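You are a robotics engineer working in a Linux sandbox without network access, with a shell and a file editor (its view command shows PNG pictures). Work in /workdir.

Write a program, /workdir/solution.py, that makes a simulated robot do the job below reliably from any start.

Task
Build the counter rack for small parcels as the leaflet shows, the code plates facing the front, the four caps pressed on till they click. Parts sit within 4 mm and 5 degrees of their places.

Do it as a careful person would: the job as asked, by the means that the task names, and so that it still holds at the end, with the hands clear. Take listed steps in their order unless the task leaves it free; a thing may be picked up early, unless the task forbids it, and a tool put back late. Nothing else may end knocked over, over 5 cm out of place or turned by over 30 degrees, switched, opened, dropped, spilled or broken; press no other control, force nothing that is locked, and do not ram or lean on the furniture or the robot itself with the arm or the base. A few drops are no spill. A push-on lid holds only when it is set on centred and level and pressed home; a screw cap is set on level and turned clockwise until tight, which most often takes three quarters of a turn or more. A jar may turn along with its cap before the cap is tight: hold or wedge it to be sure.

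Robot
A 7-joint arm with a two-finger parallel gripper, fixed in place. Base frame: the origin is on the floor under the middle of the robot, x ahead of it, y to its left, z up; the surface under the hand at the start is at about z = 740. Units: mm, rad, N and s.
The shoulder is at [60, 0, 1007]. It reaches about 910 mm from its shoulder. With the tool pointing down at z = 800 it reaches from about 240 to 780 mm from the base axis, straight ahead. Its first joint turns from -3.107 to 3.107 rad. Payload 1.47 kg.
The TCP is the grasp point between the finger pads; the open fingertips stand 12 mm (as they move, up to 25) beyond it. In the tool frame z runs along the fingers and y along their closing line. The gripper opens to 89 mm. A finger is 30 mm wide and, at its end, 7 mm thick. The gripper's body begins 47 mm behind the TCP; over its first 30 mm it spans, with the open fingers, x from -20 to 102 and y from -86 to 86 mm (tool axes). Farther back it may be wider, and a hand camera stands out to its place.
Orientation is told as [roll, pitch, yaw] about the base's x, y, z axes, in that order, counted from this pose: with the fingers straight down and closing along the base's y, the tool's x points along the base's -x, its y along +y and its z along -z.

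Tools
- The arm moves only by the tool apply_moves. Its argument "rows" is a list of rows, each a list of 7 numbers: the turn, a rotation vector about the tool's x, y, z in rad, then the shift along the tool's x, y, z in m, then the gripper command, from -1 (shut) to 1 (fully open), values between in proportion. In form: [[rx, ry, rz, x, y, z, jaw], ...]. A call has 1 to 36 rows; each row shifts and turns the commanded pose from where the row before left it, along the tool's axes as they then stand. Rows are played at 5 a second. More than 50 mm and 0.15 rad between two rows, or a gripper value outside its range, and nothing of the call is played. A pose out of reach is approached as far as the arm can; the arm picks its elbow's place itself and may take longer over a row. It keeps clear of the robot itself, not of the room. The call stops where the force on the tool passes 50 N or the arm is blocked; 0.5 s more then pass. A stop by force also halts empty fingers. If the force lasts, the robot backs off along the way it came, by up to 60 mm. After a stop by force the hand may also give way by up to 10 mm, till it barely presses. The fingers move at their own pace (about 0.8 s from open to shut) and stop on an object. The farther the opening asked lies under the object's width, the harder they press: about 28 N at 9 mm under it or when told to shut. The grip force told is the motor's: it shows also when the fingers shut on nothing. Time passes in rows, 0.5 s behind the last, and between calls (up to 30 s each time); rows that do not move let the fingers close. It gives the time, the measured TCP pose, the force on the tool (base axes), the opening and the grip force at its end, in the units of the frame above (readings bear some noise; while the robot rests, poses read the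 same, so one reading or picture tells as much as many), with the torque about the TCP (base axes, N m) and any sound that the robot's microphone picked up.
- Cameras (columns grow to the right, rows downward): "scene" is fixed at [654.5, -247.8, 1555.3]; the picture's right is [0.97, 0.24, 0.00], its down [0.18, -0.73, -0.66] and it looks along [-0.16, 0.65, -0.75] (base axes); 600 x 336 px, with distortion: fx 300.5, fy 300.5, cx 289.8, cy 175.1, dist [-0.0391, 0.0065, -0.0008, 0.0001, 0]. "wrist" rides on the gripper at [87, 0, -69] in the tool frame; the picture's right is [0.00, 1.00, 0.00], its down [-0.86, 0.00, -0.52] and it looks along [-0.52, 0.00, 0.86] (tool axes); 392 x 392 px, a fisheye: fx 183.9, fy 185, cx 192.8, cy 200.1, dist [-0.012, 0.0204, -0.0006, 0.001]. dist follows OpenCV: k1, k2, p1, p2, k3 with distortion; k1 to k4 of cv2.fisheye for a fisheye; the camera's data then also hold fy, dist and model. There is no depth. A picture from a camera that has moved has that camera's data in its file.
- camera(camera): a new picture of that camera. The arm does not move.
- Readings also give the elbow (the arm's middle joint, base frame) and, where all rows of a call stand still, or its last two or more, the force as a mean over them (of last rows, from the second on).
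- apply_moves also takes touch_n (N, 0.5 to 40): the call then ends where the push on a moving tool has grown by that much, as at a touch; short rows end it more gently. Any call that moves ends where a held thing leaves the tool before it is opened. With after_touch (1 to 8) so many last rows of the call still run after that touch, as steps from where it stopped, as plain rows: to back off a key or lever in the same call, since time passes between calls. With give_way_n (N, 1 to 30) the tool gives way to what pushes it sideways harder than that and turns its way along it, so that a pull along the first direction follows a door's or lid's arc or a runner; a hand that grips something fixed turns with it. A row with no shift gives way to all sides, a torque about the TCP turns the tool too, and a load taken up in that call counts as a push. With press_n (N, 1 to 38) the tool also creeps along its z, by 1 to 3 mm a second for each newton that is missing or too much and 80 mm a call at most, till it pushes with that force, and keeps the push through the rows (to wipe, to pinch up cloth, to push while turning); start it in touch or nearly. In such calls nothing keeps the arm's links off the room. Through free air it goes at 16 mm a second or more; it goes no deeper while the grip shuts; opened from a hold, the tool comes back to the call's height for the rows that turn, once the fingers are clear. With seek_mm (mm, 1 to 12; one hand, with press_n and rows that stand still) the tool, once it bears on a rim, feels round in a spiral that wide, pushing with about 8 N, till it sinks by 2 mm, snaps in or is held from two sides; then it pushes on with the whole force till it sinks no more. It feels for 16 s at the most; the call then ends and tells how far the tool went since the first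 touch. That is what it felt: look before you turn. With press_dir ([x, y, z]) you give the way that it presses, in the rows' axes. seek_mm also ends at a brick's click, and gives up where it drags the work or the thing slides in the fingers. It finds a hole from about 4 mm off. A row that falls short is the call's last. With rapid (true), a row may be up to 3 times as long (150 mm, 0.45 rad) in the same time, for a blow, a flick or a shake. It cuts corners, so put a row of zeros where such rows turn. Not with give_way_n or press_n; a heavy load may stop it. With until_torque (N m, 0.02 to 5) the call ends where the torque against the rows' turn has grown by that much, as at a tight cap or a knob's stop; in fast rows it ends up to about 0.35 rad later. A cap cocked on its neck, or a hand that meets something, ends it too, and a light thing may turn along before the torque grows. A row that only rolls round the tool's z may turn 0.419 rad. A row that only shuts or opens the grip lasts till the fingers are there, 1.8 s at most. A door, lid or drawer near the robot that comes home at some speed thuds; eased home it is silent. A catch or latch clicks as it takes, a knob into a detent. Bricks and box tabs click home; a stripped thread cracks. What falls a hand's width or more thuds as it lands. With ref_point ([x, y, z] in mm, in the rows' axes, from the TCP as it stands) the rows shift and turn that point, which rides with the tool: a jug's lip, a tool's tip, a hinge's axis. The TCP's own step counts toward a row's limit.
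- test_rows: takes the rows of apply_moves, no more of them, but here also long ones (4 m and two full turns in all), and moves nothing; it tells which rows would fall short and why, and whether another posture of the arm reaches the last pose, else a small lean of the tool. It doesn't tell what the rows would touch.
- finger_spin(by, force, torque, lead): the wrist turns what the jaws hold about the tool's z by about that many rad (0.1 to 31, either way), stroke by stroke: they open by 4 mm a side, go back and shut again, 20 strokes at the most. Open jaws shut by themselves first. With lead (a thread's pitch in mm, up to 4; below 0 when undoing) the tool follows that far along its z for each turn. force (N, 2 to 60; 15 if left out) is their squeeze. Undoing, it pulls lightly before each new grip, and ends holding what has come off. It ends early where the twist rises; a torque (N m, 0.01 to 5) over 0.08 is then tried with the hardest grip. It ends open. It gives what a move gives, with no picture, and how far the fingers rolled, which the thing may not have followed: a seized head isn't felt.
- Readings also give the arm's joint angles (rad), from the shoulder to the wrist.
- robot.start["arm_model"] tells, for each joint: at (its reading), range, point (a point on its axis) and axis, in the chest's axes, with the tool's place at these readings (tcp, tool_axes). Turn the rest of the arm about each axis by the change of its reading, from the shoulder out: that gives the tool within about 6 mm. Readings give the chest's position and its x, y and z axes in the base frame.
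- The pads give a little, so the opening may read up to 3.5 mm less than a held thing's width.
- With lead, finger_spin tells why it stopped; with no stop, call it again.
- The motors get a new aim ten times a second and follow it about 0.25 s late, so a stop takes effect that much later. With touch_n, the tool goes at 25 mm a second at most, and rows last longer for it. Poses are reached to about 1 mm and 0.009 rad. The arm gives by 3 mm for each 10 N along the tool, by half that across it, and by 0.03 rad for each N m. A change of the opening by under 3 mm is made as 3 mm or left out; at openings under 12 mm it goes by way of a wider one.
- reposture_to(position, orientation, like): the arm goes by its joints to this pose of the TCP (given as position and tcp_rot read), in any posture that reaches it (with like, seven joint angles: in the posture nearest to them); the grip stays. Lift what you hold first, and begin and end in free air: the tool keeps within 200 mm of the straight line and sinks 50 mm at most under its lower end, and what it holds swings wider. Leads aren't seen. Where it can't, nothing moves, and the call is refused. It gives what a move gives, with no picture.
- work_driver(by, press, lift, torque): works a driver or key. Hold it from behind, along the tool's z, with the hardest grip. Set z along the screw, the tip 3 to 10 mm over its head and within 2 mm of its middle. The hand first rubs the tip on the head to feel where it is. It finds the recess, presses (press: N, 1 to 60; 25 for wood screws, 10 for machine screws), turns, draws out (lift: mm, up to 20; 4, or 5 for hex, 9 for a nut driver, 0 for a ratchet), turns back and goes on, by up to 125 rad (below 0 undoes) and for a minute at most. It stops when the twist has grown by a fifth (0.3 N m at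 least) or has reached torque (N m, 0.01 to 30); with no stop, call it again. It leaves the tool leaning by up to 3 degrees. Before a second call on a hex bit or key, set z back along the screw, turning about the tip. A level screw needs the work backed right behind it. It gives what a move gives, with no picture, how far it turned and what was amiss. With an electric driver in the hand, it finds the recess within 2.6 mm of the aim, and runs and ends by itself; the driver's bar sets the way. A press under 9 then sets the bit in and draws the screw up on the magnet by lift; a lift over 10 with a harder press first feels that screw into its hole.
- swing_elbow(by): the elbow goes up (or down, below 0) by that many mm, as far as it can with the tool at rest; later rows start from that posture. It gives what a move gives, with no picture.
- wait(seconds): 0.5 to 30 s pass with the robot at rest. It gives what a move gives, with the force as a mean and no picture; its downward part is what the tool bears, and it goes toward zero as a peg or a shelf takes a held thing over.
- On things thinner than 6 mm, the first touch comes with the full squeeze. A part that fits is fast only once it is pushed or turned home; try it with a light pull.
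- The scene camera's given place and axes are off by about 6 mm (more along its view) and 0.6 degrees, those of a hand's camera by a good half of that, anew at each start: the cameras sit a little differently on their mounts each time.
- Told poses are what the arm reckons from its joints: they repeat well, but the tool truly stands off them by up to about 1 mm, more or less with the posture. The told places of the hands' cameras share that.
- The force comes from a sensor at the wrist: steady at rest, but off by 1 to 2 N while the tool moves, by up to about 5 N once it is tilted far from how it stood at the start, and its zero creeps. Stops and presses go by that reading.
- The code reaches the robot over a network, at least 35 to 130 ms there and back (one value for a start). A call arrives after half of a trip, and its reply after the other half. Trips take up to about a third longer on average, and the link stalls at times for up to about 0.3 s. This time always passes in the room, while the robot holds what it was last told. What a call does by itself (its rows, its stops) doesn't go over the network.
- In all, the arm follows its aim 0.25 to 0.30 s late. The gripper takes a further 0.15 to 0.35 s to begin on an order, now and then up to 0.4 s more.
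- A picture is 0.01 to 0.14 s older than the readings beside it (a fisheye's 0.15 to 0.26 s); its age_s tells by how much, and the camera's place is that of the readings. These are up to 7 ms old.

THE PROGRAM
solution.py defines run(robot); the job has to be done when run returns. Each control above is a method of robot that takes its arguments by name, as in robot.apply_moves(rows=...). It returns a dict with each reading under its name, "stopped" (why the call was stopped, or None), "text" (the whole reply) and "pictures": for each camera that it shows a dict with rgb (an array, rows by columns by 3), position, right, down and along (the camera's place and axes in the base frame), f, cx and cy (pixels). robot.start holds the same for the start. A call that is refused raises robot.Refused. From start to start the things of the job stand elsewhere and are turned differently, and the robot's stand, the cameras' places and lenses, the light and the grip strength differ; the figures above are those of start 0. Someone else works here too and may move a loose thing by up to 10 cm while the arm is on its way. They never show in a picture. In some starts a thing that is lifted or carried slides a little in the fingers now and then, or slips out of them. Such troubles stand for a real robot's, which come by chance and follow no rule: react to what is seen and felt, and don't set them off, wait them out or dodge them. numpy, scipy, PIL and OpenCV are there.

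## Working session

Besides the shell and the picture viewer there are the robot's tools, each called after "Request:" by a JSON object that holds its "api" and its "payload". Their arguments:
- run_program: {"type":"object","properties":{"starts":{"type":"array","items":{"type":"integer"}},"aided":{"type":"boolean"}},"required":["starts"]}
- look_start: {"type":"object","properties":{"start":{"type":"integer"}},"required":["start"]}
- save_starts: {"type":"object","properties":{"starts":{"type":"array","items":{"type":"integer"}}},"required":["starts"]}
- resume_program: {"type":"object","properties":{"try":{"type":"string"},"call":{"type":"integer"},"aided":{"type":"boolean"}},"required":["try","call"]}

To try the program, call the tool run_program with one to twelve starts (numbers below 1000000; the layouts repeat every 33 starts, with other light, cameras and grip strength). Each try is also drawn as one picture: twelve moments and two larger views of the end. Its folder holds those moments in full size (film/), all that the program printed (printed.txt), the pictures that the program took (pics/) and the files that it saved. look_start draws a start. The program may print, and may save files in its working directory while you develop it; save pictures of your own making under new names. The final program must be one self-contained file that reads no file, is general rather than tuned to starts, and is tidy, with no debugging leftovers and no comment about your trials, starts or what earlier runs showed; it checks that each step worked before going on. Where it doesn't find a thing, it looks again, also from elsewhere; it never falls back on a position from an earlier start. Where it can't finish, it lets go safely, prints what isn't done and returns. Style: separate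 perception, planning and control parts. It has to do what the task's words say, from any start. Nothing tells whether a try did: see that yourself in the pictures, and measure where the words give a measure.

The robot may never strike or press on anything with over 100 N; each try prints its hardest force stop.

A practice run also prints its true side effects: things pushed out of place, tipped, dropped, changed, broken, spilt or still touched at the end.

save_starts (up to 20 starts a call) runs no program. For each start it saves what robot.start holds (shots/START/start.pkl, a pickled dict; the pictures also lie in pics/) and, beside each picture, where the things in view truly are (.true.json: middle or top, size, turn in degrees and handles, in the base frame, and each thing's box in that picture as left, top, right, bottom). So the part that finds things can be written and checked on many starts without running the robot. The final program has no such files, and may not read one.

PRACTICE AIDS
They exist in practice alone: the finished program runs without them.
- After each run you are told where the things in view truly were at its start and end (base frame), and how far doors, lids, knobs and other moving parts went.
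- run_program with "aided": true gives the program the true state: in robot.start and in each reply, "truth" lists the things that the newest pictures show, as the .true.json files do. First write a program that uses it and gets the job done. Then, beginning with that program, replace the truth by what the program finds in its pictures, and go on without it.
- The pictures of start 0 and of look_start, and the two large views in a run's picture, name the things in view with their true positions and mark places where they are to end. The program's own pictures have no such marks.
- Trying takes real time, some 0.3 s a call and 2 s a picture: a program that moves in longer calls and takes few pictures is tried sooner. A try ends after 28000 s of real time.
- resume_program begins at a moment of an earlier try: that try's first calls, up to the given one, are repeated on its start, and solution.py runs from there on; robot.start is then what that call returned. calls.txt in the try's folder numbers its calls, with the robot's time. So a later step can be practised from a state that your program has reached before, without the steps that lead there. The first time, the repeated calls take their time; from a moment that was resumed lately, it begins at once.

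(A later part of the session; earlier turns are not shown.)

View /workdir/dev/a.png

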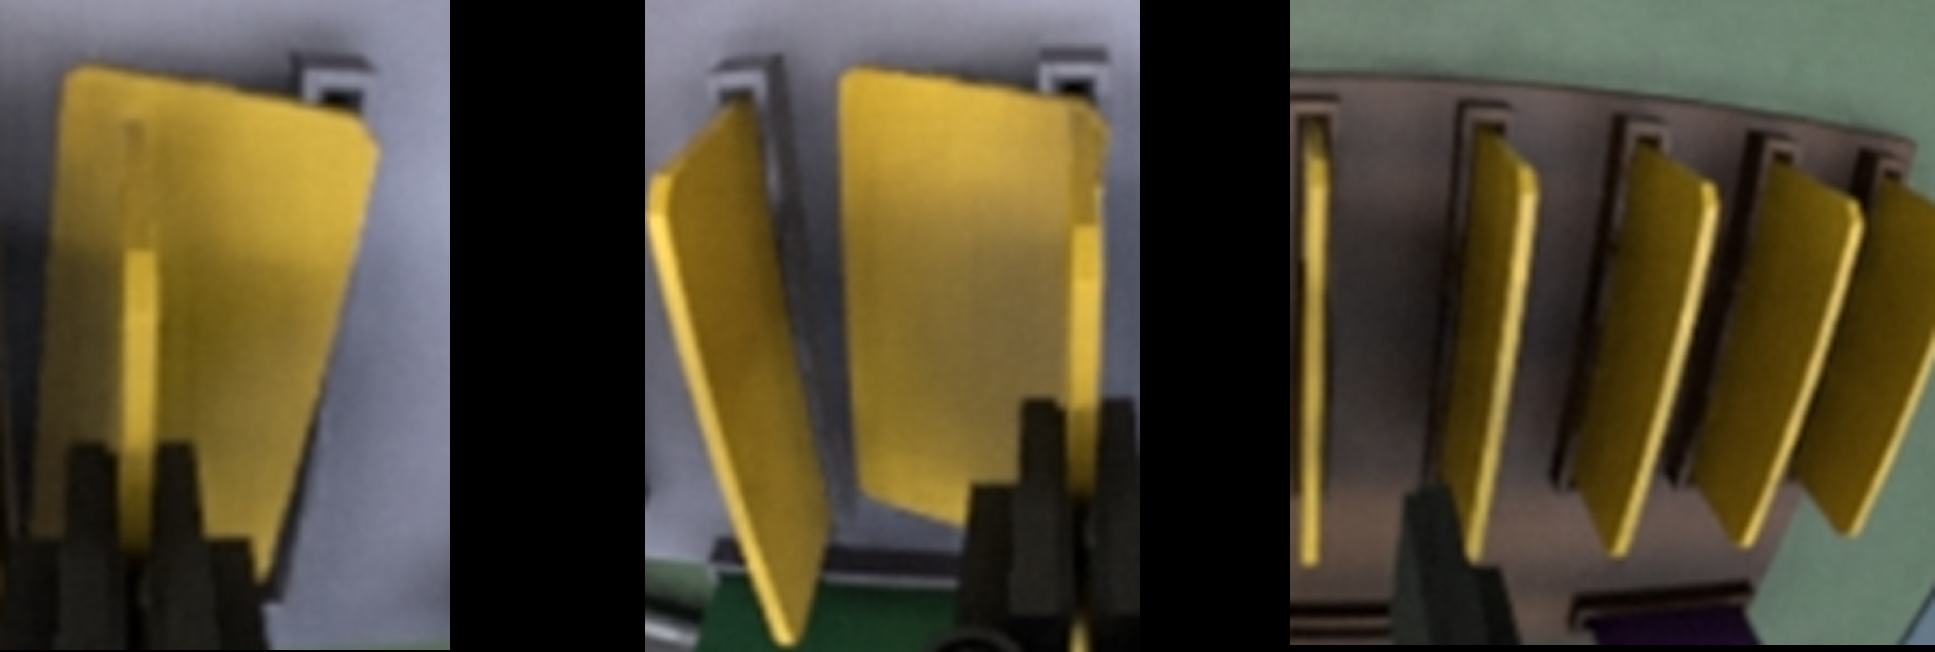

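View /workdir/dev/b.png

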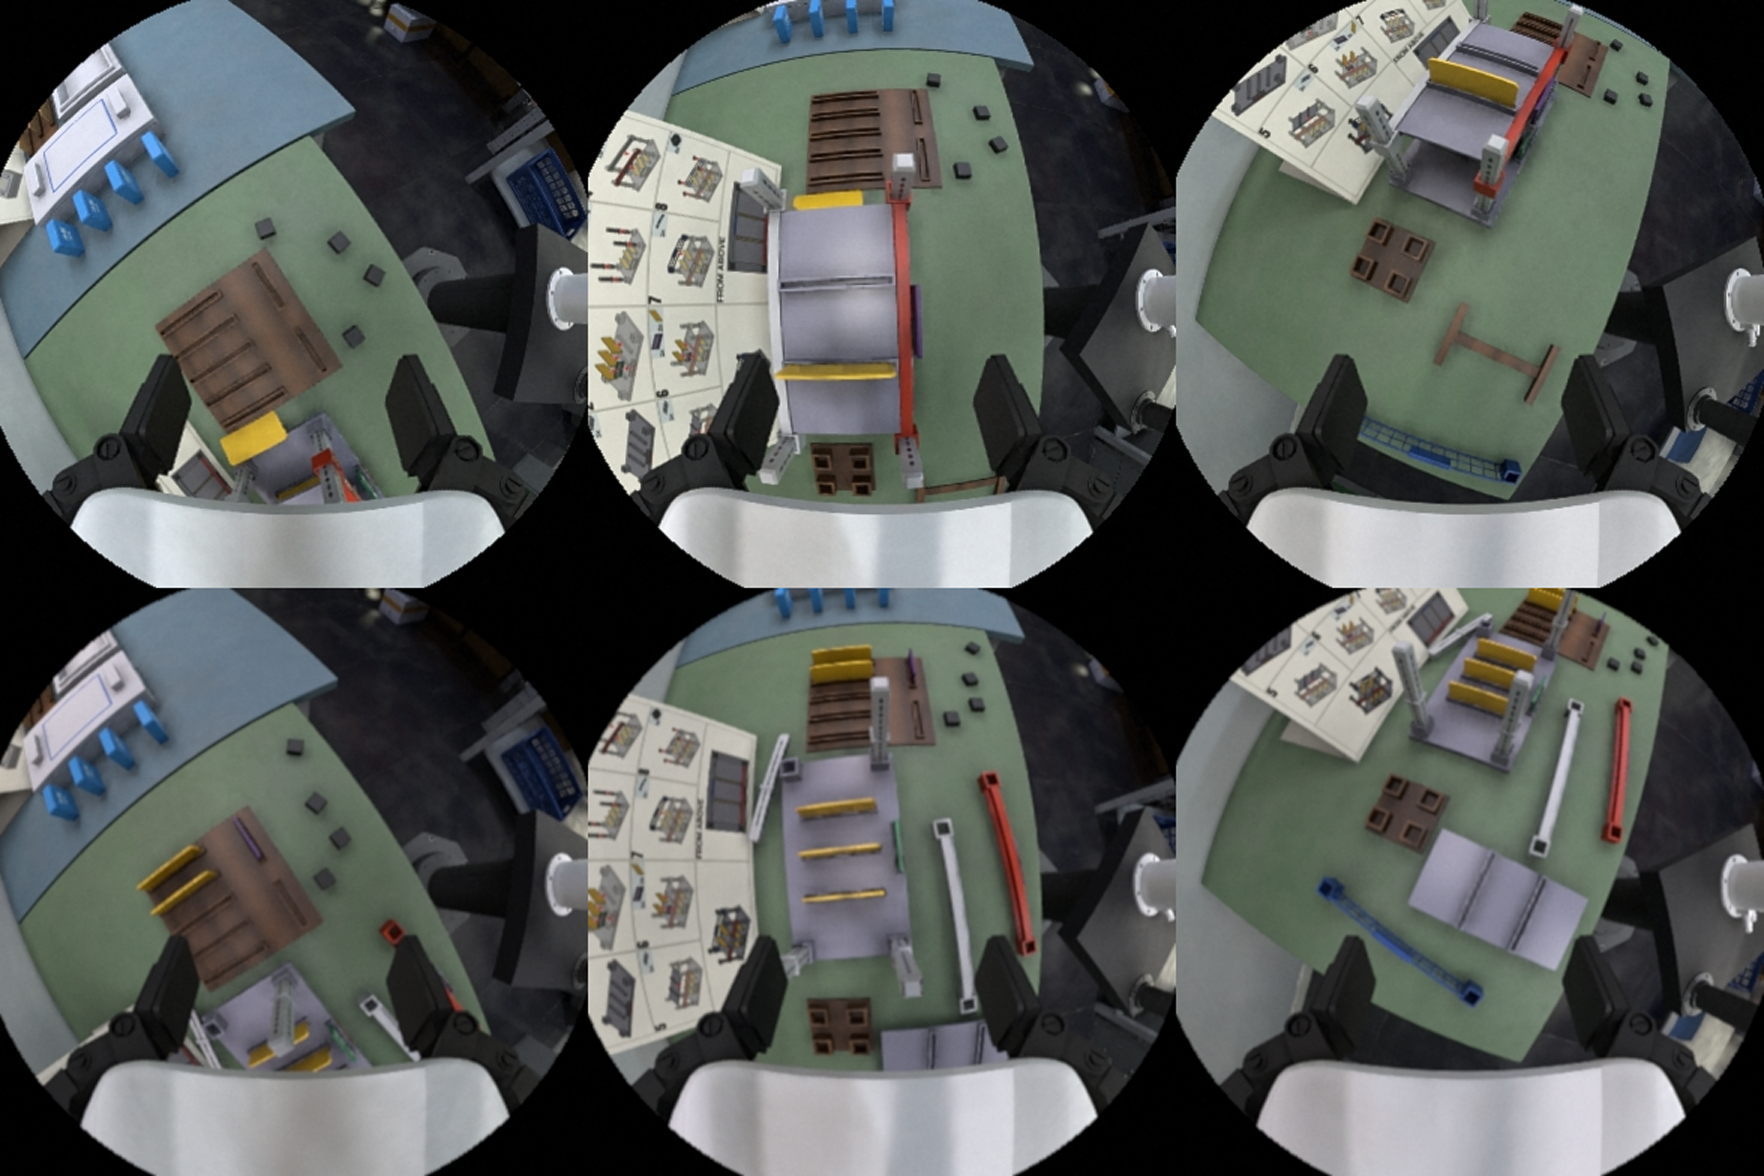

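```bash
cd /workdir; wc -l src/*; cat src/10* src/20* src/30*
```

```text
  180 src/10_geometry.py
  186 src/20_parts.py
  191 src/30_camera.py
  110 src/35_fit.py
  100 src/40_search.py
  137 src/45_scene.py
   59 src/50_kinematics.py
   49 src/55_steps.py
  178 src/60_planner.py
   89 src/65_layout.py
   85 src/70_arm.py
  303 src/80_job.py
 1667 total
"""Builds the counter rack: finds each part in the pictures, picks it up and fits it in its place.

Lengths are in mm, angles in rad, forces in N; a pose is a 4 x 4 matrix.
"""
import copy
import functools
import itertools

import cv2
import numpy as np
from scipy.spatial.transform import Rotation

# ======================================================================================
# Geometry
# ======================================================================================

TABLE_Z = 740.0
X, Y, Z = np.eye(3)
FINGERS_DOWN = np.diag([-1.0, 1.0, -1.0])


def turn(vector):
    return Rotation.from_rotvec(vector).as_matrix()


def turn_vector(rotation):
    return Rotation.from_matrix(rotation).as_rotvec()


def pose(position=(0, 0, 0), rotation=None):
    result = np.eye(4)
    result[:3, 3] = position
    if rotation is not None:
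        result[:3, :3] = rotation
    return result


def flat_pose(x, y, z, yaw=0.0):
    return pose((x, y, z), turn(Z * yaw))


def inverse(a):
    return np.linalg.inv(a)


def apply(a, points):
    return np.asarray(points, float) @ a[:3, :3].T + a[:3, 3]


def shifted(a, shift):
    """The pose moved by a shift in the axes of its parent frame."""
    return pose(a[:3, 3] + shift, a[:3, :3])


def nudged(a, twist):
    """The pose moved by (shift, turn) in its own axes."""
    return a @ pose(twist[:3], turn(twist[3:]))


def twist_between(a, b):
    step = inverse(a) @ b
    return np.r_[step[:3, 3], turn_vector(step[:3, :3])]


def gap(a, b):
    """Distance and angle between two poses."""
    twist = twist_between(a, b)
    return np.linalg.norm(twist[:3]), np.linalg.norm(twist[3:])


def between(a, b, share):
    return nudged(a, twist_between(a, b) * share)


def yaw_of(a):
    return np.arctan2(a[1, 0], a[0, 0])


def lean_of(a):
    return np.arccos(np.clip(a[2, 2], -1, 1))


def unit(vectors):
    return vectors / (np.linalg.norm(vectors, axis=-1, keepdims=True) + 1e-12)


class Shape:
    """A solid made of six-sided blocks, with its edges cut into short pieces.

    `holes` are the middles and outward normals of dark round holes in its upright faces.
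    """

    FACES = np.array([(0, 1, 2), (4, 6, 5), (0, 4, 1), (2, 3, 6), (0, 2, 4), (1, 5, 3)])
    EDGES = [(a, a | bit) for a in range(8) for bit in (1, 2, 4) if not a & bit]

    HOLE_RADIUS = 2.25

    def __init__(self, blocks, piece=6.0, holes=()):
        self.blocks, self.holes = blocks, np.reshape([middle for middle, _ in holes], (-1, 3))
        self.corners = np.array([corners for corners, _ in blocks], float)
        self.colours = np.array([colour for _, colour in blocks], float)
        a, b, c = (self.corners[:, self.FACES[:, i]] for i in range(3))
        self.normals = unit(np.cross(b - a, c - a))
        self.offsets = (self.normals * a).sum(-1)
        self.low = self.corners.min((0, 1))
        self.high = self.corners.max((0, 1))
        middles, spans = [], []
        for corners in self.corners:
            for i, j in self.EDGES:
                span = corners[j] - corners[i]
                count = int(np.ceil(np.linalg.norm(span) / piece - 1e-6))
                middles += [corners[i] + span * (k + 0.5) / count for k in range(count)]
                spans += [span / max(count, 1)] * count
        for middle, normal in holes:
            for outward in (Z, -Z, np.cross(Z, normal), np.cross(normal, Z)):
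                middles.append(middle + outward * self.HOLE_RADIUS)
                spans.append(np.cross(outward, normal) * 3)
        _, first = np.unique(np.round(middles, 2) + 0.0, axis=0, return_index=True)
        first = first[np.linalg.norm(np.array(spans)[first], axis=1) > 2.9]
        self.edge_points, self.edge_spans = np.array(middles)[first], np.array(spans)[first]

    def cast(self, origin, directions):
        """Depth, block and face of the first hit of each ray; the depth of a miss is infinite."""
        count = len(directions)
        depth, block, face = np.full(count, np.inf), np.zeros(count, int), np.zeros(count, int)
        with np.errstate(divide="ignore", invalid="ignore"):
            a, b = (self.low - origin) / directions, (self.high - origin) / directions
            rays = np.flatnonzero(np.maximum(a, b).min(1) >= np.minimum(a, b).max(1).clip(0))
            if len(rays) == 0:
                return depth, block, face
            slope = np.einsum("bfk,rk->fbr", self.normals, directions[rays], optimize=True)
            reach = (self.offsets - self.normals @ origin).T[..., None] / slope
        entries = np.where(slope < 0, reach, -np.inf)
        entry, leave = entries.max(0), np.where(slope >= 0, reach, np.inf).min(0)
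        entry[~((entry <= leave) & (entry > 0))] = np.inf
        first, index = entry.argmin(0), np.arange(len(rays))
        depth[rays], block[rays] = entry[first, index], first
        face[rays] = entries[:, first, index].argmax(0)
        return depth, block, face

    def in_hole(self, points, margin=0.0):
        return (np.linalg.norm(points[:, None] - self.holes, axis=-1) < self.HOLE_RADIUS + margin).any(1)

    def skin(self):
        """Points all over the blocks' faces."""
        points = []
        for corners in self.corners:
            sides = corners[[4, 2, 1]] - corners[0]
            shares = [np.linspace(0, 1, int(length / 7) + 2) for length in np.linalg.norm(sides, axis=1)]
            grid = np.stack(np.meshgrid(*shares), -1).reshape(-1, 3)
            points.append(corners[0] + grid[((grid == 0) | (grid == 1)).any(1)] @ sides)
        return np.concatenate(points)


def block(xs, ys, zs, colour, foot_inset=(0, 0), top_inset=(0, 0)):
    """A box over three ranges (a single number spans both ways), its foot or top drawn in along x and y."""
    xs, ys, zs = ((-r, r) if np.isscalar(r) else sorted(r) for r in (xs, ys, zs))
    insets = (foot_inset, top_inset)
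    corners = [(xs[i] + (1 - 2 * i) * insets[k][0], ys[j] + (1 - 2 * j) * insets[k][1], zs[k])
               for i, j, k in itertools.product((0, 1), repeat=3)]
    return [(corners, colour)]


def bevelled(x, y, height, colour, inset):
    """An upright box whose foot and top are both drawn in."""
    rise = max(inset)
    return (block(x, y, (0, rise), colour, foot_inset=inset) + block(x, y, (rise, height - rise), colour)
            + block(x, y, (height - rise, height), colour, top_inset=inset))


def tube(x, y, inner, wall, zs, colour):
    """Four upright walls round an opening with the given half sizes."""
    (a, b), walls = inner, []
    for side in (-1, 1):
        walls += block((x - a - wall, x + a + wall), (y + side * b, y + side * (b + wall)), zs, colour)
        walls += block((x + side * a, x + side * (a + wall)), (y - b, y + b), zs, colour)
    return walls



# ======================================================================================
# The kit and the hand. Each part has its origin in the middle of its foot, x along the rack,
# y towards the rack's back and z up, as it sits in the finished rack.
# ======================================================================================

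TABLE = (92, 106, 86)
LILAC = (118, 116, 128)
RED = (137, 52, 43)
WHITE = (160, 160, 160)
STEEL = (165, 163, 160)
BLUE = (38, 56, 86)
YELLOW = (145, 112, 28)
GREEN = (66, 115, 80)
PURPLE = (78, 52, 95)
BROWN = (95, 79, 70)
CREAM = (185, 182, 164)
DARK = (54, 55, 55)

POST_X, POST_Y = 125.2, 62.2
CORNERS = list(itertools.product((-1, 1), repeat=2))
DECK, SOCKET_TOP, SLOT_TOP = 16.0, 44.0, 26.5
LOWER_SLOTS, UPPER_SLOTS = (-56.25, 0.0, 56.25), (-38.0, 38.0)
BASE_POCKET_Y, BEAM_POCKET_Y = -74.2, -12.2
POST_LENGTH, COLLAR_TOP = 175.0, 84.0
BEAM_HEIGHT, LEDGE_TOP, POCKET_FLOOR, POCKET_TOP = 26.0, 16.0, 3.0, 13.2
PANEL_DECK, PANEL_HEIGHT = 8.2, 19.0
CAP_DEPTH = 10.0
TRAY_DECK, TRAY_TOP, STAND_DECK, STAND_TOP = 5.0, 14.5, 5.0, 27.5
TRAY_SLOTS = (-80.0, -40.0, 0.0, 40.0, 80.0)
TRAY_POCKETS = ((-52.0, -115.3), (52.0, -115.3))
STAND_SOCKETS = [(26.0 * i, 28.0 * j) for i, j in CORNERS]
MAX_OPENING = 89.0


def base_blocks():
    blocks = block(142, 82, (0, DECK - 0.4), LILAC)
    for i, j in CORNERS:
        blocks += tube(i * POST_X, j * POST_Y, (10.2, 10.2), 2.5, (DECK - 0.4, SOCKET_TOP), LILAC)
    for x in LOWER_SLOTS:
        blocks += tube(x, 0, (3.2, 52.2), 2.4, (DECK - 0.4, SLOT_TOP), LILAC)
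    return blocks + tube(0, BASE_POCKET_Y, (33.6, 3.4), 2.0, (DECK - 0.4, 25.8), LILAC)


def sleeve_blocks(height, colour):
    return [b for x in (-POST_X, POST_X) for b in tube(x, 0, (8.9, 8.9), 3.0, (0, height), colour)]


def beam_blocks(colour):
    """A bar with a sleeve at each end and a ledge for the shelf on its +y side."""
    return (sleeve_blocks(BEAM_HEIGHT, colour) + block(113.3, 5.9, (0.2, BEAM_HEIGHT - 0.2), colour)
            + block(113.3, (5.9, 13), (12.5, LEDGE_TOP - 0.2), colour))


def front_beam_blocks():
    return beam_blocks(RED) + tube(0, BEAM_POCKET_Y, (33.7, 2.95), 2.0, (0.4, POCKET_TOP), LILAC)


def panel_blocks():
    ribs = [b for x in UPPER_SLOTS for b in tube(x, 0, (3.1, 52), 2.6, (PANEL_DECK, PANEL_HEIGHT), LILAC)]
    return block(112.2, 55.3, (0, 3), LILAC, foot_inset=(3, 3)) + block(112.2, 55.3, (3, PANEL_DECK), LILAC) + ribs


def post_blocks():
    return bevelled(8, 8, POST_LENGTH, STEEL, (3, 3)) + block(11, 11, (COLLAR_TOP - 2, COLLAR_TOP), STEEL)


def wire_back_blocks():
    blocks = sleeve_blocks(33.5, BLUE) + block(30, 4, (32, 52), BLUE)
    blocks += block(113.3, 1.7, (3, 6.5), BLUE) + block(110, 0.9, (26.5, 28.3), BLUE)
    for side in (-1, 1):
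        blocks += block((30 * side, 112 * side), 1.7, (48.5, 52), BLUE)
        blocks += block((108.5 * side, 112 * side), 1.7, (6.5, 48.5), BLUE)
    for x in range(-100, 101, 20):
        blocks += block((x - 0.9, x + 0.9), 0.9, (6.5, 48.5), BLUE)
    return blocks


def plate_blocks(colour):
    """A code plate, with its label on the -y face."""
    return bevelled(32, 1.95, 36, colour, (1.8, 0)) + block(26.5, (-2.0, -1.95), (14, 32), WHITE)


def cap_blocks():
    return block(11.5, 11.5, (0, 13.3), DARK) + block(11.5, 11.5, (13.3, 14.5), DARK, top_inset=(1.2, 1.2))


def tray_blocks():
    blocks = block(97.6, (-139.5, 60), (0, TRAY_DECK), BROWN)
    for x in TRAY_SLOTS:
        blocks += tube(x, 0, (3.6, 53.5), 2.2, (TRAY_DECK, TRAY_TOP), BROWN)
    for x, y in TRAY_POCKETS:
        blocks += tube(x, y, (35, 4.2), 2.2, (TRAY_DECK, TRAY_TOP), BROWN)
    return blocks


def stand_blocks():
    blocks = block(46, 48, (0, STAND_DECK), BROWN)
    for x, y in STAND_SOCKETS:
        blocks += tube(x, y, (10.7, 10.7), 3.3, (STAND_DECK, STAND_TOP), BROWN)
    return blocks


def placed_blocks(blocks, places):
    return [(apply(at, corners), colour) for at in places for corners, colour in blocks]


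def leaflet_blocks():
    strips = [b for z in range(0, 297, 27) for b in block(210, 1.5, (z, z + 27), CREAM)]
    return placed_blocks(strips, [pose(rotation=turn(X * -0.47))])


class Grip:
    """A place for the fingers: the top of the part there, with y along the closing line."""

    def __init__(self, x, y, z, across, width, depths):
        self.at = flat_pose(x, y, z, 0 if across is Y else np.pi / 2)
        self.width, self.depths = width, depths


class Kind:
    """A kind of thing: its shape, the turns that leave it the same, and where it can be gripped."""

    def __init__(self, name, blocks, turns=1, grips=(), handles=(), stencil=None, piece=6.0, holes=()):
        self.name, self.shape, self.grips, self.handles = name, Shape(blocks, piece, holes), list(grips), list(handles)
        self.symmetries = [flat_pose(0, 0, 0, 2 * np.pi * k / turns) for k in range(turns)]
        self.stencil = stencil or [b for b in blocks if b[1] == blocks[0][1]]


BEAM_GRIPS = [Grip(x, 0, BEAM_HEIGHT, Y, 11.8, (8.5,)) for x in (0, -25, 25)]
PLATE_GRIPS = [Grip(0, 0, 36, Y, 3.9, (22, 16, 9))]

BASE = Kind("base", base_blocks(), handles=[Grip(x, 0, SLOT_TOP, X, 11.2, (9,)) for x in LOWER_SLOTS])
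FRONT_BEAM = Kind("front beam", front_beam_blocks(), 1, BEAM_GRIPS)
REAR_BEAM = Kind("rear beam", beam_blocks(WHITE), 1, BEAM_GRIPS)
PANEL = Kind("shelf panel", panel_blocks(), 2, [Grip(x, 0, PANEL_HEIGHT, X, 11.4, (9,)) for x in UPPER_SLOTS])
POST = Kind("post", post_blocks(), 4, [Grip(0, 0, POST_LENGTH, across, 16, (48, 34)) for across in (X, Y)],
            holes=[(side * 8 + Z * z, side) for side in (X, Y, -X, -Y) for z in range(26, 159, 12)])
WIRE_BACK = Kind("wire back", wire_back_blocks(), 2, [Grip(x, 0, 52, Y, 8, (19,)) for x in (0, -15, 15)],
                 [Grip(x, 0, 33.5, Y, 23.8, (22,)) for x in (-POST_X, POST_X)])
DIVIDER = Kind("divider", bevelled(1.5, 50, 46, YELLOW, (0, 3.8)), 2, [Grip(0, y, 46, X, 3.1, (31, 22)) for y in (0, -20, 20)])
GREEN_PLATE = Kind("green code plate", plate_blocks(GREEN), 1, PLATE_GRIPS)
PURPLE_PLATE = Kind("purple code plate", plate_blocks(PURPLE), 1, PLATE_GRIPS)
CAP = Kind("cap", cap_blocks(), 4, [Grip(0, 0, 14.5, across, 23, (11.5,)) for across in (X, Y)], piece=4.0)

TRAY = Kind("tray", tray_blocks(), stencil=block(97, (-139, -60), (0, 8), BROWN) + block(85, 52, (5, 50), YELLOW))
STAND = Kind("stand", stand_blocks(), 2, stencil=block(46, 48, (0, STAND_TOP), BROWN))
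LEAFLET = Kind("leaflet", leaflet_blocks(), piece=12.0,
               stencil=block(208, (0, 30), (0, 1), CREAM) + block(240, (-30, 0), (0, 1), TABLE)
               + block((215, 240), 30, (0, 1), TABLE) + block((-240, -215), 30, (0, 1), TABLE))
HOLDERS = (BASE, LEAFLET, TRAY, STAND)
KIT = {PANEL: 1, FRONT_BEAM: 1, REAR_BEAM: 1, WIRE_BACK: 1, POST: 4, DIVIDER: 5, GREEN_PLATE: 1, PURPLE_PLATE: 1, CAP: 4}
CONTENTS = {TRAY: [(DIVIDER, flat_pose(x, 0, TRAY_DECK)) for x in TRAY_SLOTS],
            STAND: [(POST, flat_pose(x, y, STAND_DECK)) for x, y in STAND_SOCKETS]}


def fingertip_reach(opening):
    """How far the fingertips stand beyond the TCP."""
    return np.interp(opening, (0, 30, 44, 67, MAX_OPENING), (25, 25, 24, 19.8, 12.5))


@functools.cache
def hand_shape(opening):
    """Fingers, links, body, camera and wrist in the tool frame."""
    tip, inner = fingertip_reach(opening), opening / 2
    blocks = (block(21, 52, (-77, -47), WHITE) + block(38, 54, (-150, -77), WHITE)
              + block(50, 50, (-290, -150), WHITE) + block((-58, -38), 30, (-135, -77), DARK)
              + block((72, 104), 22, (-105, -49), DARK) + block((38, 72), 10, (-135, -85), DARK))
    for side in (-1, 1):
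        for near, far, thickness in ((0, 20, 7), (20, 36, 10), (36, 43, 13), (43, 56, 19)):
            blocks += block(15, (side * inner, side * (inner + thickness)), (tip - far, tip - near), DARK)
        blocks += block(18, (side * inner, side * (inner + 34)), (-47, min(tip - 56, -44)), DARK)
        blocks += block(18, (side * 52, side * max(inner + 42, 66)), (-100, -47), DARK)
    return Shape(blocks, piece=8.0)


class Body:
    """A thing at a pose: in the base frame or, while it is held, in the tool frame."""

    def __init__(self, kind, at, held=False, shape=None, carrier=None):
        self.kind, self.shape, self.pose, self.held, self.carrier = kind, shape or kind.shape, at, held, carrier

    @property
    def middle(self):
        return apply(self.pose, (self.shape.low + self.shape.high) / 2)


# ======================================================================================
# Perception: cameras and the fit of shapes to the edges in their pictures
# ======================================================================================

CAMERA_MOUNT = pose((86.8, 0.0, -69.3), turn(np.array([-0.4262, -0.4262, 1.5290])))
LUMA = np.array([0.299, 0.587, 0.114], np.float32)
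SIDE_SHADE = 0.55
FISHEYE_RADIUS = 190.0
PIXEL_NOISE = 0.5
ARM_SLACK = np.repeat([0.35, 0.0005], 3)
MOUNT_SPREAD = np.repeat([3.5, 0.007], 3)


class View:
    """One picture, with the camera that took it and the hand as it then stood."""

    def __init__(self, picture, opening, mount):
        self.image = picture["rgb"].astype(np.float32)
        self.focus = np.array([picture["f"], picture["fy"]])
        self.centre = np.array([picture["cx"], picture["cy"]])
        self.distortion = np.array(picture["dist"], float)
        self.fisheye = picture["model"] == "fisheye"
        axes = np.array([picture["right"], picture["down"], picture["along"]]).T
        self.told = pose(picture["position"], Rotation.from_matrix(axes).as_matrix())
        self.tool = self.told @ inverse(CAMERA_MOUNT)
        self.mount = mount
        self.slack = np.zeros(6)
        self.hand = Body(None, np.eye(4), True, hand_shape(round(opening)))

    @property
    def camera(self):
        return nudged(self.told, self.mount + self.slack)

    def place(self, body):
        """The body's pose as the camera has it; what is held shares the slack of the arm."""
        if not body.held:
            return body.pose
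        return self.camera @ inverse(nudged(self.told, self.mount)) @ self.tool @ body.pose

    def pixels(self, local):
        """Pixels of points given in the camera's own frame."""
        x, y, z = np.moveaxis(local, -1, 0)
        k = self.distortion
        if self.fisheye:
            radius = np.hypot(x, y) + 1e-9
            angle = np.arctan2(radius, z)
            square = np.minimum(angle, 1.3) ** 2
            scale = angle * (1 + square * (k[0] + square * (k[1] + square * (k[2] + square * k[3]))))
            u, v = x * scale / radius, y * scale / radius
        else:
            a, b = x / np.maximum(z, 1e-3), y / np.maximum(z, 1e-3)
            square = np.minimum(a * a + b * b, 3.0)
            scale = 1 + square * (k[0] + square * (k[1] + square * k[4]))
            u = a * scale + 2 * k[2] * a * b + k[3] * (square + 2 * a * a)
            v = b * scale + 2 * k[3] * a * b + k[2] * (square + 2 * b * b)
        return np.stack([u, v], -1) * self.focus + self.centre

    def project(self, points):
        return self.pixels(apply(inverse(self.camera), points))

    def shows(self, pixels, margin=3.0):
        size = np.array(self.image.shape[1::-1])
        inside = ((pixels > margin) & (pixels < size - 1 - margin)).all(-1)
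        if self.fisheye:
            inside &= np.linalg.norm(pixels - self.centre, axis=-1) < FISHEYE_RADIUS - margin
        return inside

    def sample(self, pixels, image=None):
        """The picture's values at any array of pixels."""
        image = self.image if image is None else image
        flat = pixels.reshape(-1, 2).astype(np.float32)
        count = len(flat)
        grid = np.resize(flat, (count // 1024 + 1, 1024, 2))
        values = cv2.remap(image, grid, None, cv2.INTER_LINEAR, borderMode=cv2.BORDER_REPLICATE)
        return values.reshape(-1, *image.shape[2:])[:count].reshape(*pixels.shape[:-1], *image.shape[2:])

    def render(self, bodies, points):
        """Depth, expected colour and owner (-1: table) along the lines of sight to the points."""
        eye = self.camera[:3, 3]
        directions = unit(points - eye)
        depth = (TABLE_Z - eye[2]) / np.minimum(directions[:, 2], -1e-3)
        colour, owner = np.tile(np.array(TABLE, float), (len(points), 1)), np.full(len(points), -1)
        for index, body in enumerate(bodies):
            at = self.place(body)
            origin, rays = apply(inverse(at), eye), directions @ at[:3, :3]
            reach, blocks, faces = body.shape.cast(origin, rays)
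            hit = reach < depth
            upward = (body.shape.normals[blocks[hit], faces[hit]] @ at[2, :3]).clip(-0.3, 1)
            shade = SIDE_SHADE + (1 - SIDE_SHADE) * upward
            shade[body.shape.in_hole(origin + rays[hit] * reach[hit, None])] *= 0.3
            colour[hit] = body.shape.colours[blocks[hit]] * shade[:, None]
            depth[hit], owner[hit] = reach[hit], index
        return depth, colour, owner


class Outline:
    """The pieces of a body's edges that a view should show, with the change of colour over each.

    Bright steel mirrors its surroundings, so that the change over its edges is not known and left at zero.
    """

    def __init__(self, view, body, scene):
        self.view, self.body = view, body
        at, eye = view.place(body), view.camera[:3, 3]
        points, spans = body.shape.edge_points, body.shape.edge_spans
        world, along = apply(at, points), spans @ at[:3, :3].T
        length = np.linalg.norm(view.project(world + along / 2) - view.project(world - along / 2), axis=1)
        keep = view.shows(view.project(world)) & (length > 0.8)
        points, spans, world, along, length = (a[keep] for a in (points, spans, world, along, length))
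        across = unit(np.cross(along, world - eye))
        distance = np.linalg.norm(world - eye, axis=1)
        bodies = [body] + [b for b in scene if b is not body] + [view.hand]
        sides = [world + across * (distance * angle)[:, None] for angle in (-3e-4, 3e-4, -5e-3, 5e-3)]
        depth, colour, owner = (a.reshape(4, len(points), *a.shape[1:])
                                for a in view.render(bodies, np.concatenate(sides)))
        keep = ((owner[:2] == 0) & (np.abs(depth[:2] - distance) < 1.0)).any(0)
        keep &= (owner != len(bodies) - 1).all(0)
        shadow = np.where(depth[:2] > distance + 3, 0.8, 1.0)[..., None]
        near, far = colour[:2] * shadow, colour[2:] * shadow
        change = (near[1] - near[0] + far[1] - far[0]) / (near.sum(0) + far.sum(0) + 40) * 2
        mirror = (body.shape.colours == STEEL).all() & ~body.shape.in_hole(points, 0.1)
        change[mirror] = 0
        contrast = np.where(mirror, 0.4, np.linalg.norm(change, axis=1))
        keep &= contrast > 0.2
        self.points, self.spans = points[keep], spans[keep]
        self.across = across[keep] @ at[:3, :3]
        self.change = change[keep]
        self.weight = np.minimum(contrast[keep], 0.7) / 0.7 * np.minimum(length[keep], 6) / 6

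    def __len__(self):
        return len(self.points)

    def locate(self):
        """Pixels of the pieces, with their spans and normals in the picture."""
        to_camera = inverse(self.view.camera) @ self.view.place(self.body)
        middle, ahead, aside = (self.view.pixels(apply(to_camera, self.points + step))
                                for step in (0, self.spans * 0.01, self.across * 0.1))
        span = (ahead - middle) * 100
        normal = unit(span[:, ::-1] * [1, -1])
        return middle, span, normal * np.sign(((aside - middle) * normal).sum(1))[:, None]

    def responses(self, window):
        """How well the picture matches each piece at offsets across it (in half pixels).

        Brightness places an edge sharply; where the two sides differ in hue, the hue tells if it is the right one.
        """
        middle, span, normal = self.locate()
        steps = np.arange(-int(2 * window) - 4, int(2 * window) + 5) / 2
        pixels = (middle[:, None, None] + normal[:, None, None] * steps[:, None, None]
                  + span[:, None, None] * np.array([-0.3, -0.1, 0.1, 0.3])[:, None])
        profile = self.view.sample(pixels).mean(2)
        light = profile @ LUMA
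        slope = 1.7 * (light[:, 4:-2] - light[:, 2:-4]) / (light.mean(1, keepdims=True) + 12)
        hue = self.change - self.change.mean(1, keepdims=True)
        tint = np.linalg.norm(hue, axis=1, keepdims=True) + 1e-6
        jump = 2 * (profile[:, 6:] - profile[:, :-6]) / (profile[:, 6:] + profile[:, :-6] + 20)
        jump = (jump * hue[:, None]).sum(-1) / tint
        by_hue = (jump / (0.4 * tint)).clip(0, 1) * (np.abs(slope) + jump / 4)
        by_light = np.where(self.change.any(1)[:, None], slope * np.sign(self.change @ LUMA)[:, None], np.abs(slope))
        response = by_light + (by_hue - by_light) * ((tint - 0.2) / 0.15).clip(0, 1)
        return steps[3:-3], response * self.view.shows(pixels[:, 3:-3, 0], 0), middle, normal

    def match(self, window):
        """Finds the picture's edge next to each piece."""
        steps, response, middle, self.normal = self.responses(window)
        before, here, after = response[:, :-2], response[:, 1:-1], response[:, 2:]
        peaks = np.where((here >= before) & (here > after), here.clip(0, None), 0)
        best = (np.sqrt(peaks) * np.exp(-0.7 * (steps[1:-1] / window) ** 2)).argmax(1)
        rows = np.arange(len(self))
        a, b, c = before[rows, best], here[rows, best], after[rows, best]
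        self.offset = steps[1:-1][best] + (0.25 * (c - a) / np.maximum(2 * b - a - c, 1e-6)).clip(-0.3, 0.3)
        self.strength = ((peaks[rows, best] - 0.03) / 0.1).clip(0, 1)
        self.found = middle + self.normal * self.offset[:, None]

    def linearise(self):
        """Misses in pixels, and their slopes for a twist of the body and of the camera."""
        to_camera = inverse(self.view.camera) @ self.view.place(self.body)
        local = apply(to_camera, self.points)
        here = self.view.pixels(local)
        slope = np.stack([((self.view.pixels(local + axis * 0.01) - here) * self.normal).sum(1)
                          for axis in np.eye(3)], 1) * 100
        own = slope @ to_camera[:3, :3]
        return (((here - self.found) * self.normal).sum(1), np.c_[own, np.cross(self.points, own)],
                -np.c_[slope, np.cross(local, slope)])

    def agreement(self):
        """Weight of the pieces that lie on an edge of the picture, and of all pieces."""
        self.match(1.5)
        return (self.weight * self.strength * np.exp(-(self.offset / 0.9) ** 4)).sum(), self.weight.sum()
```

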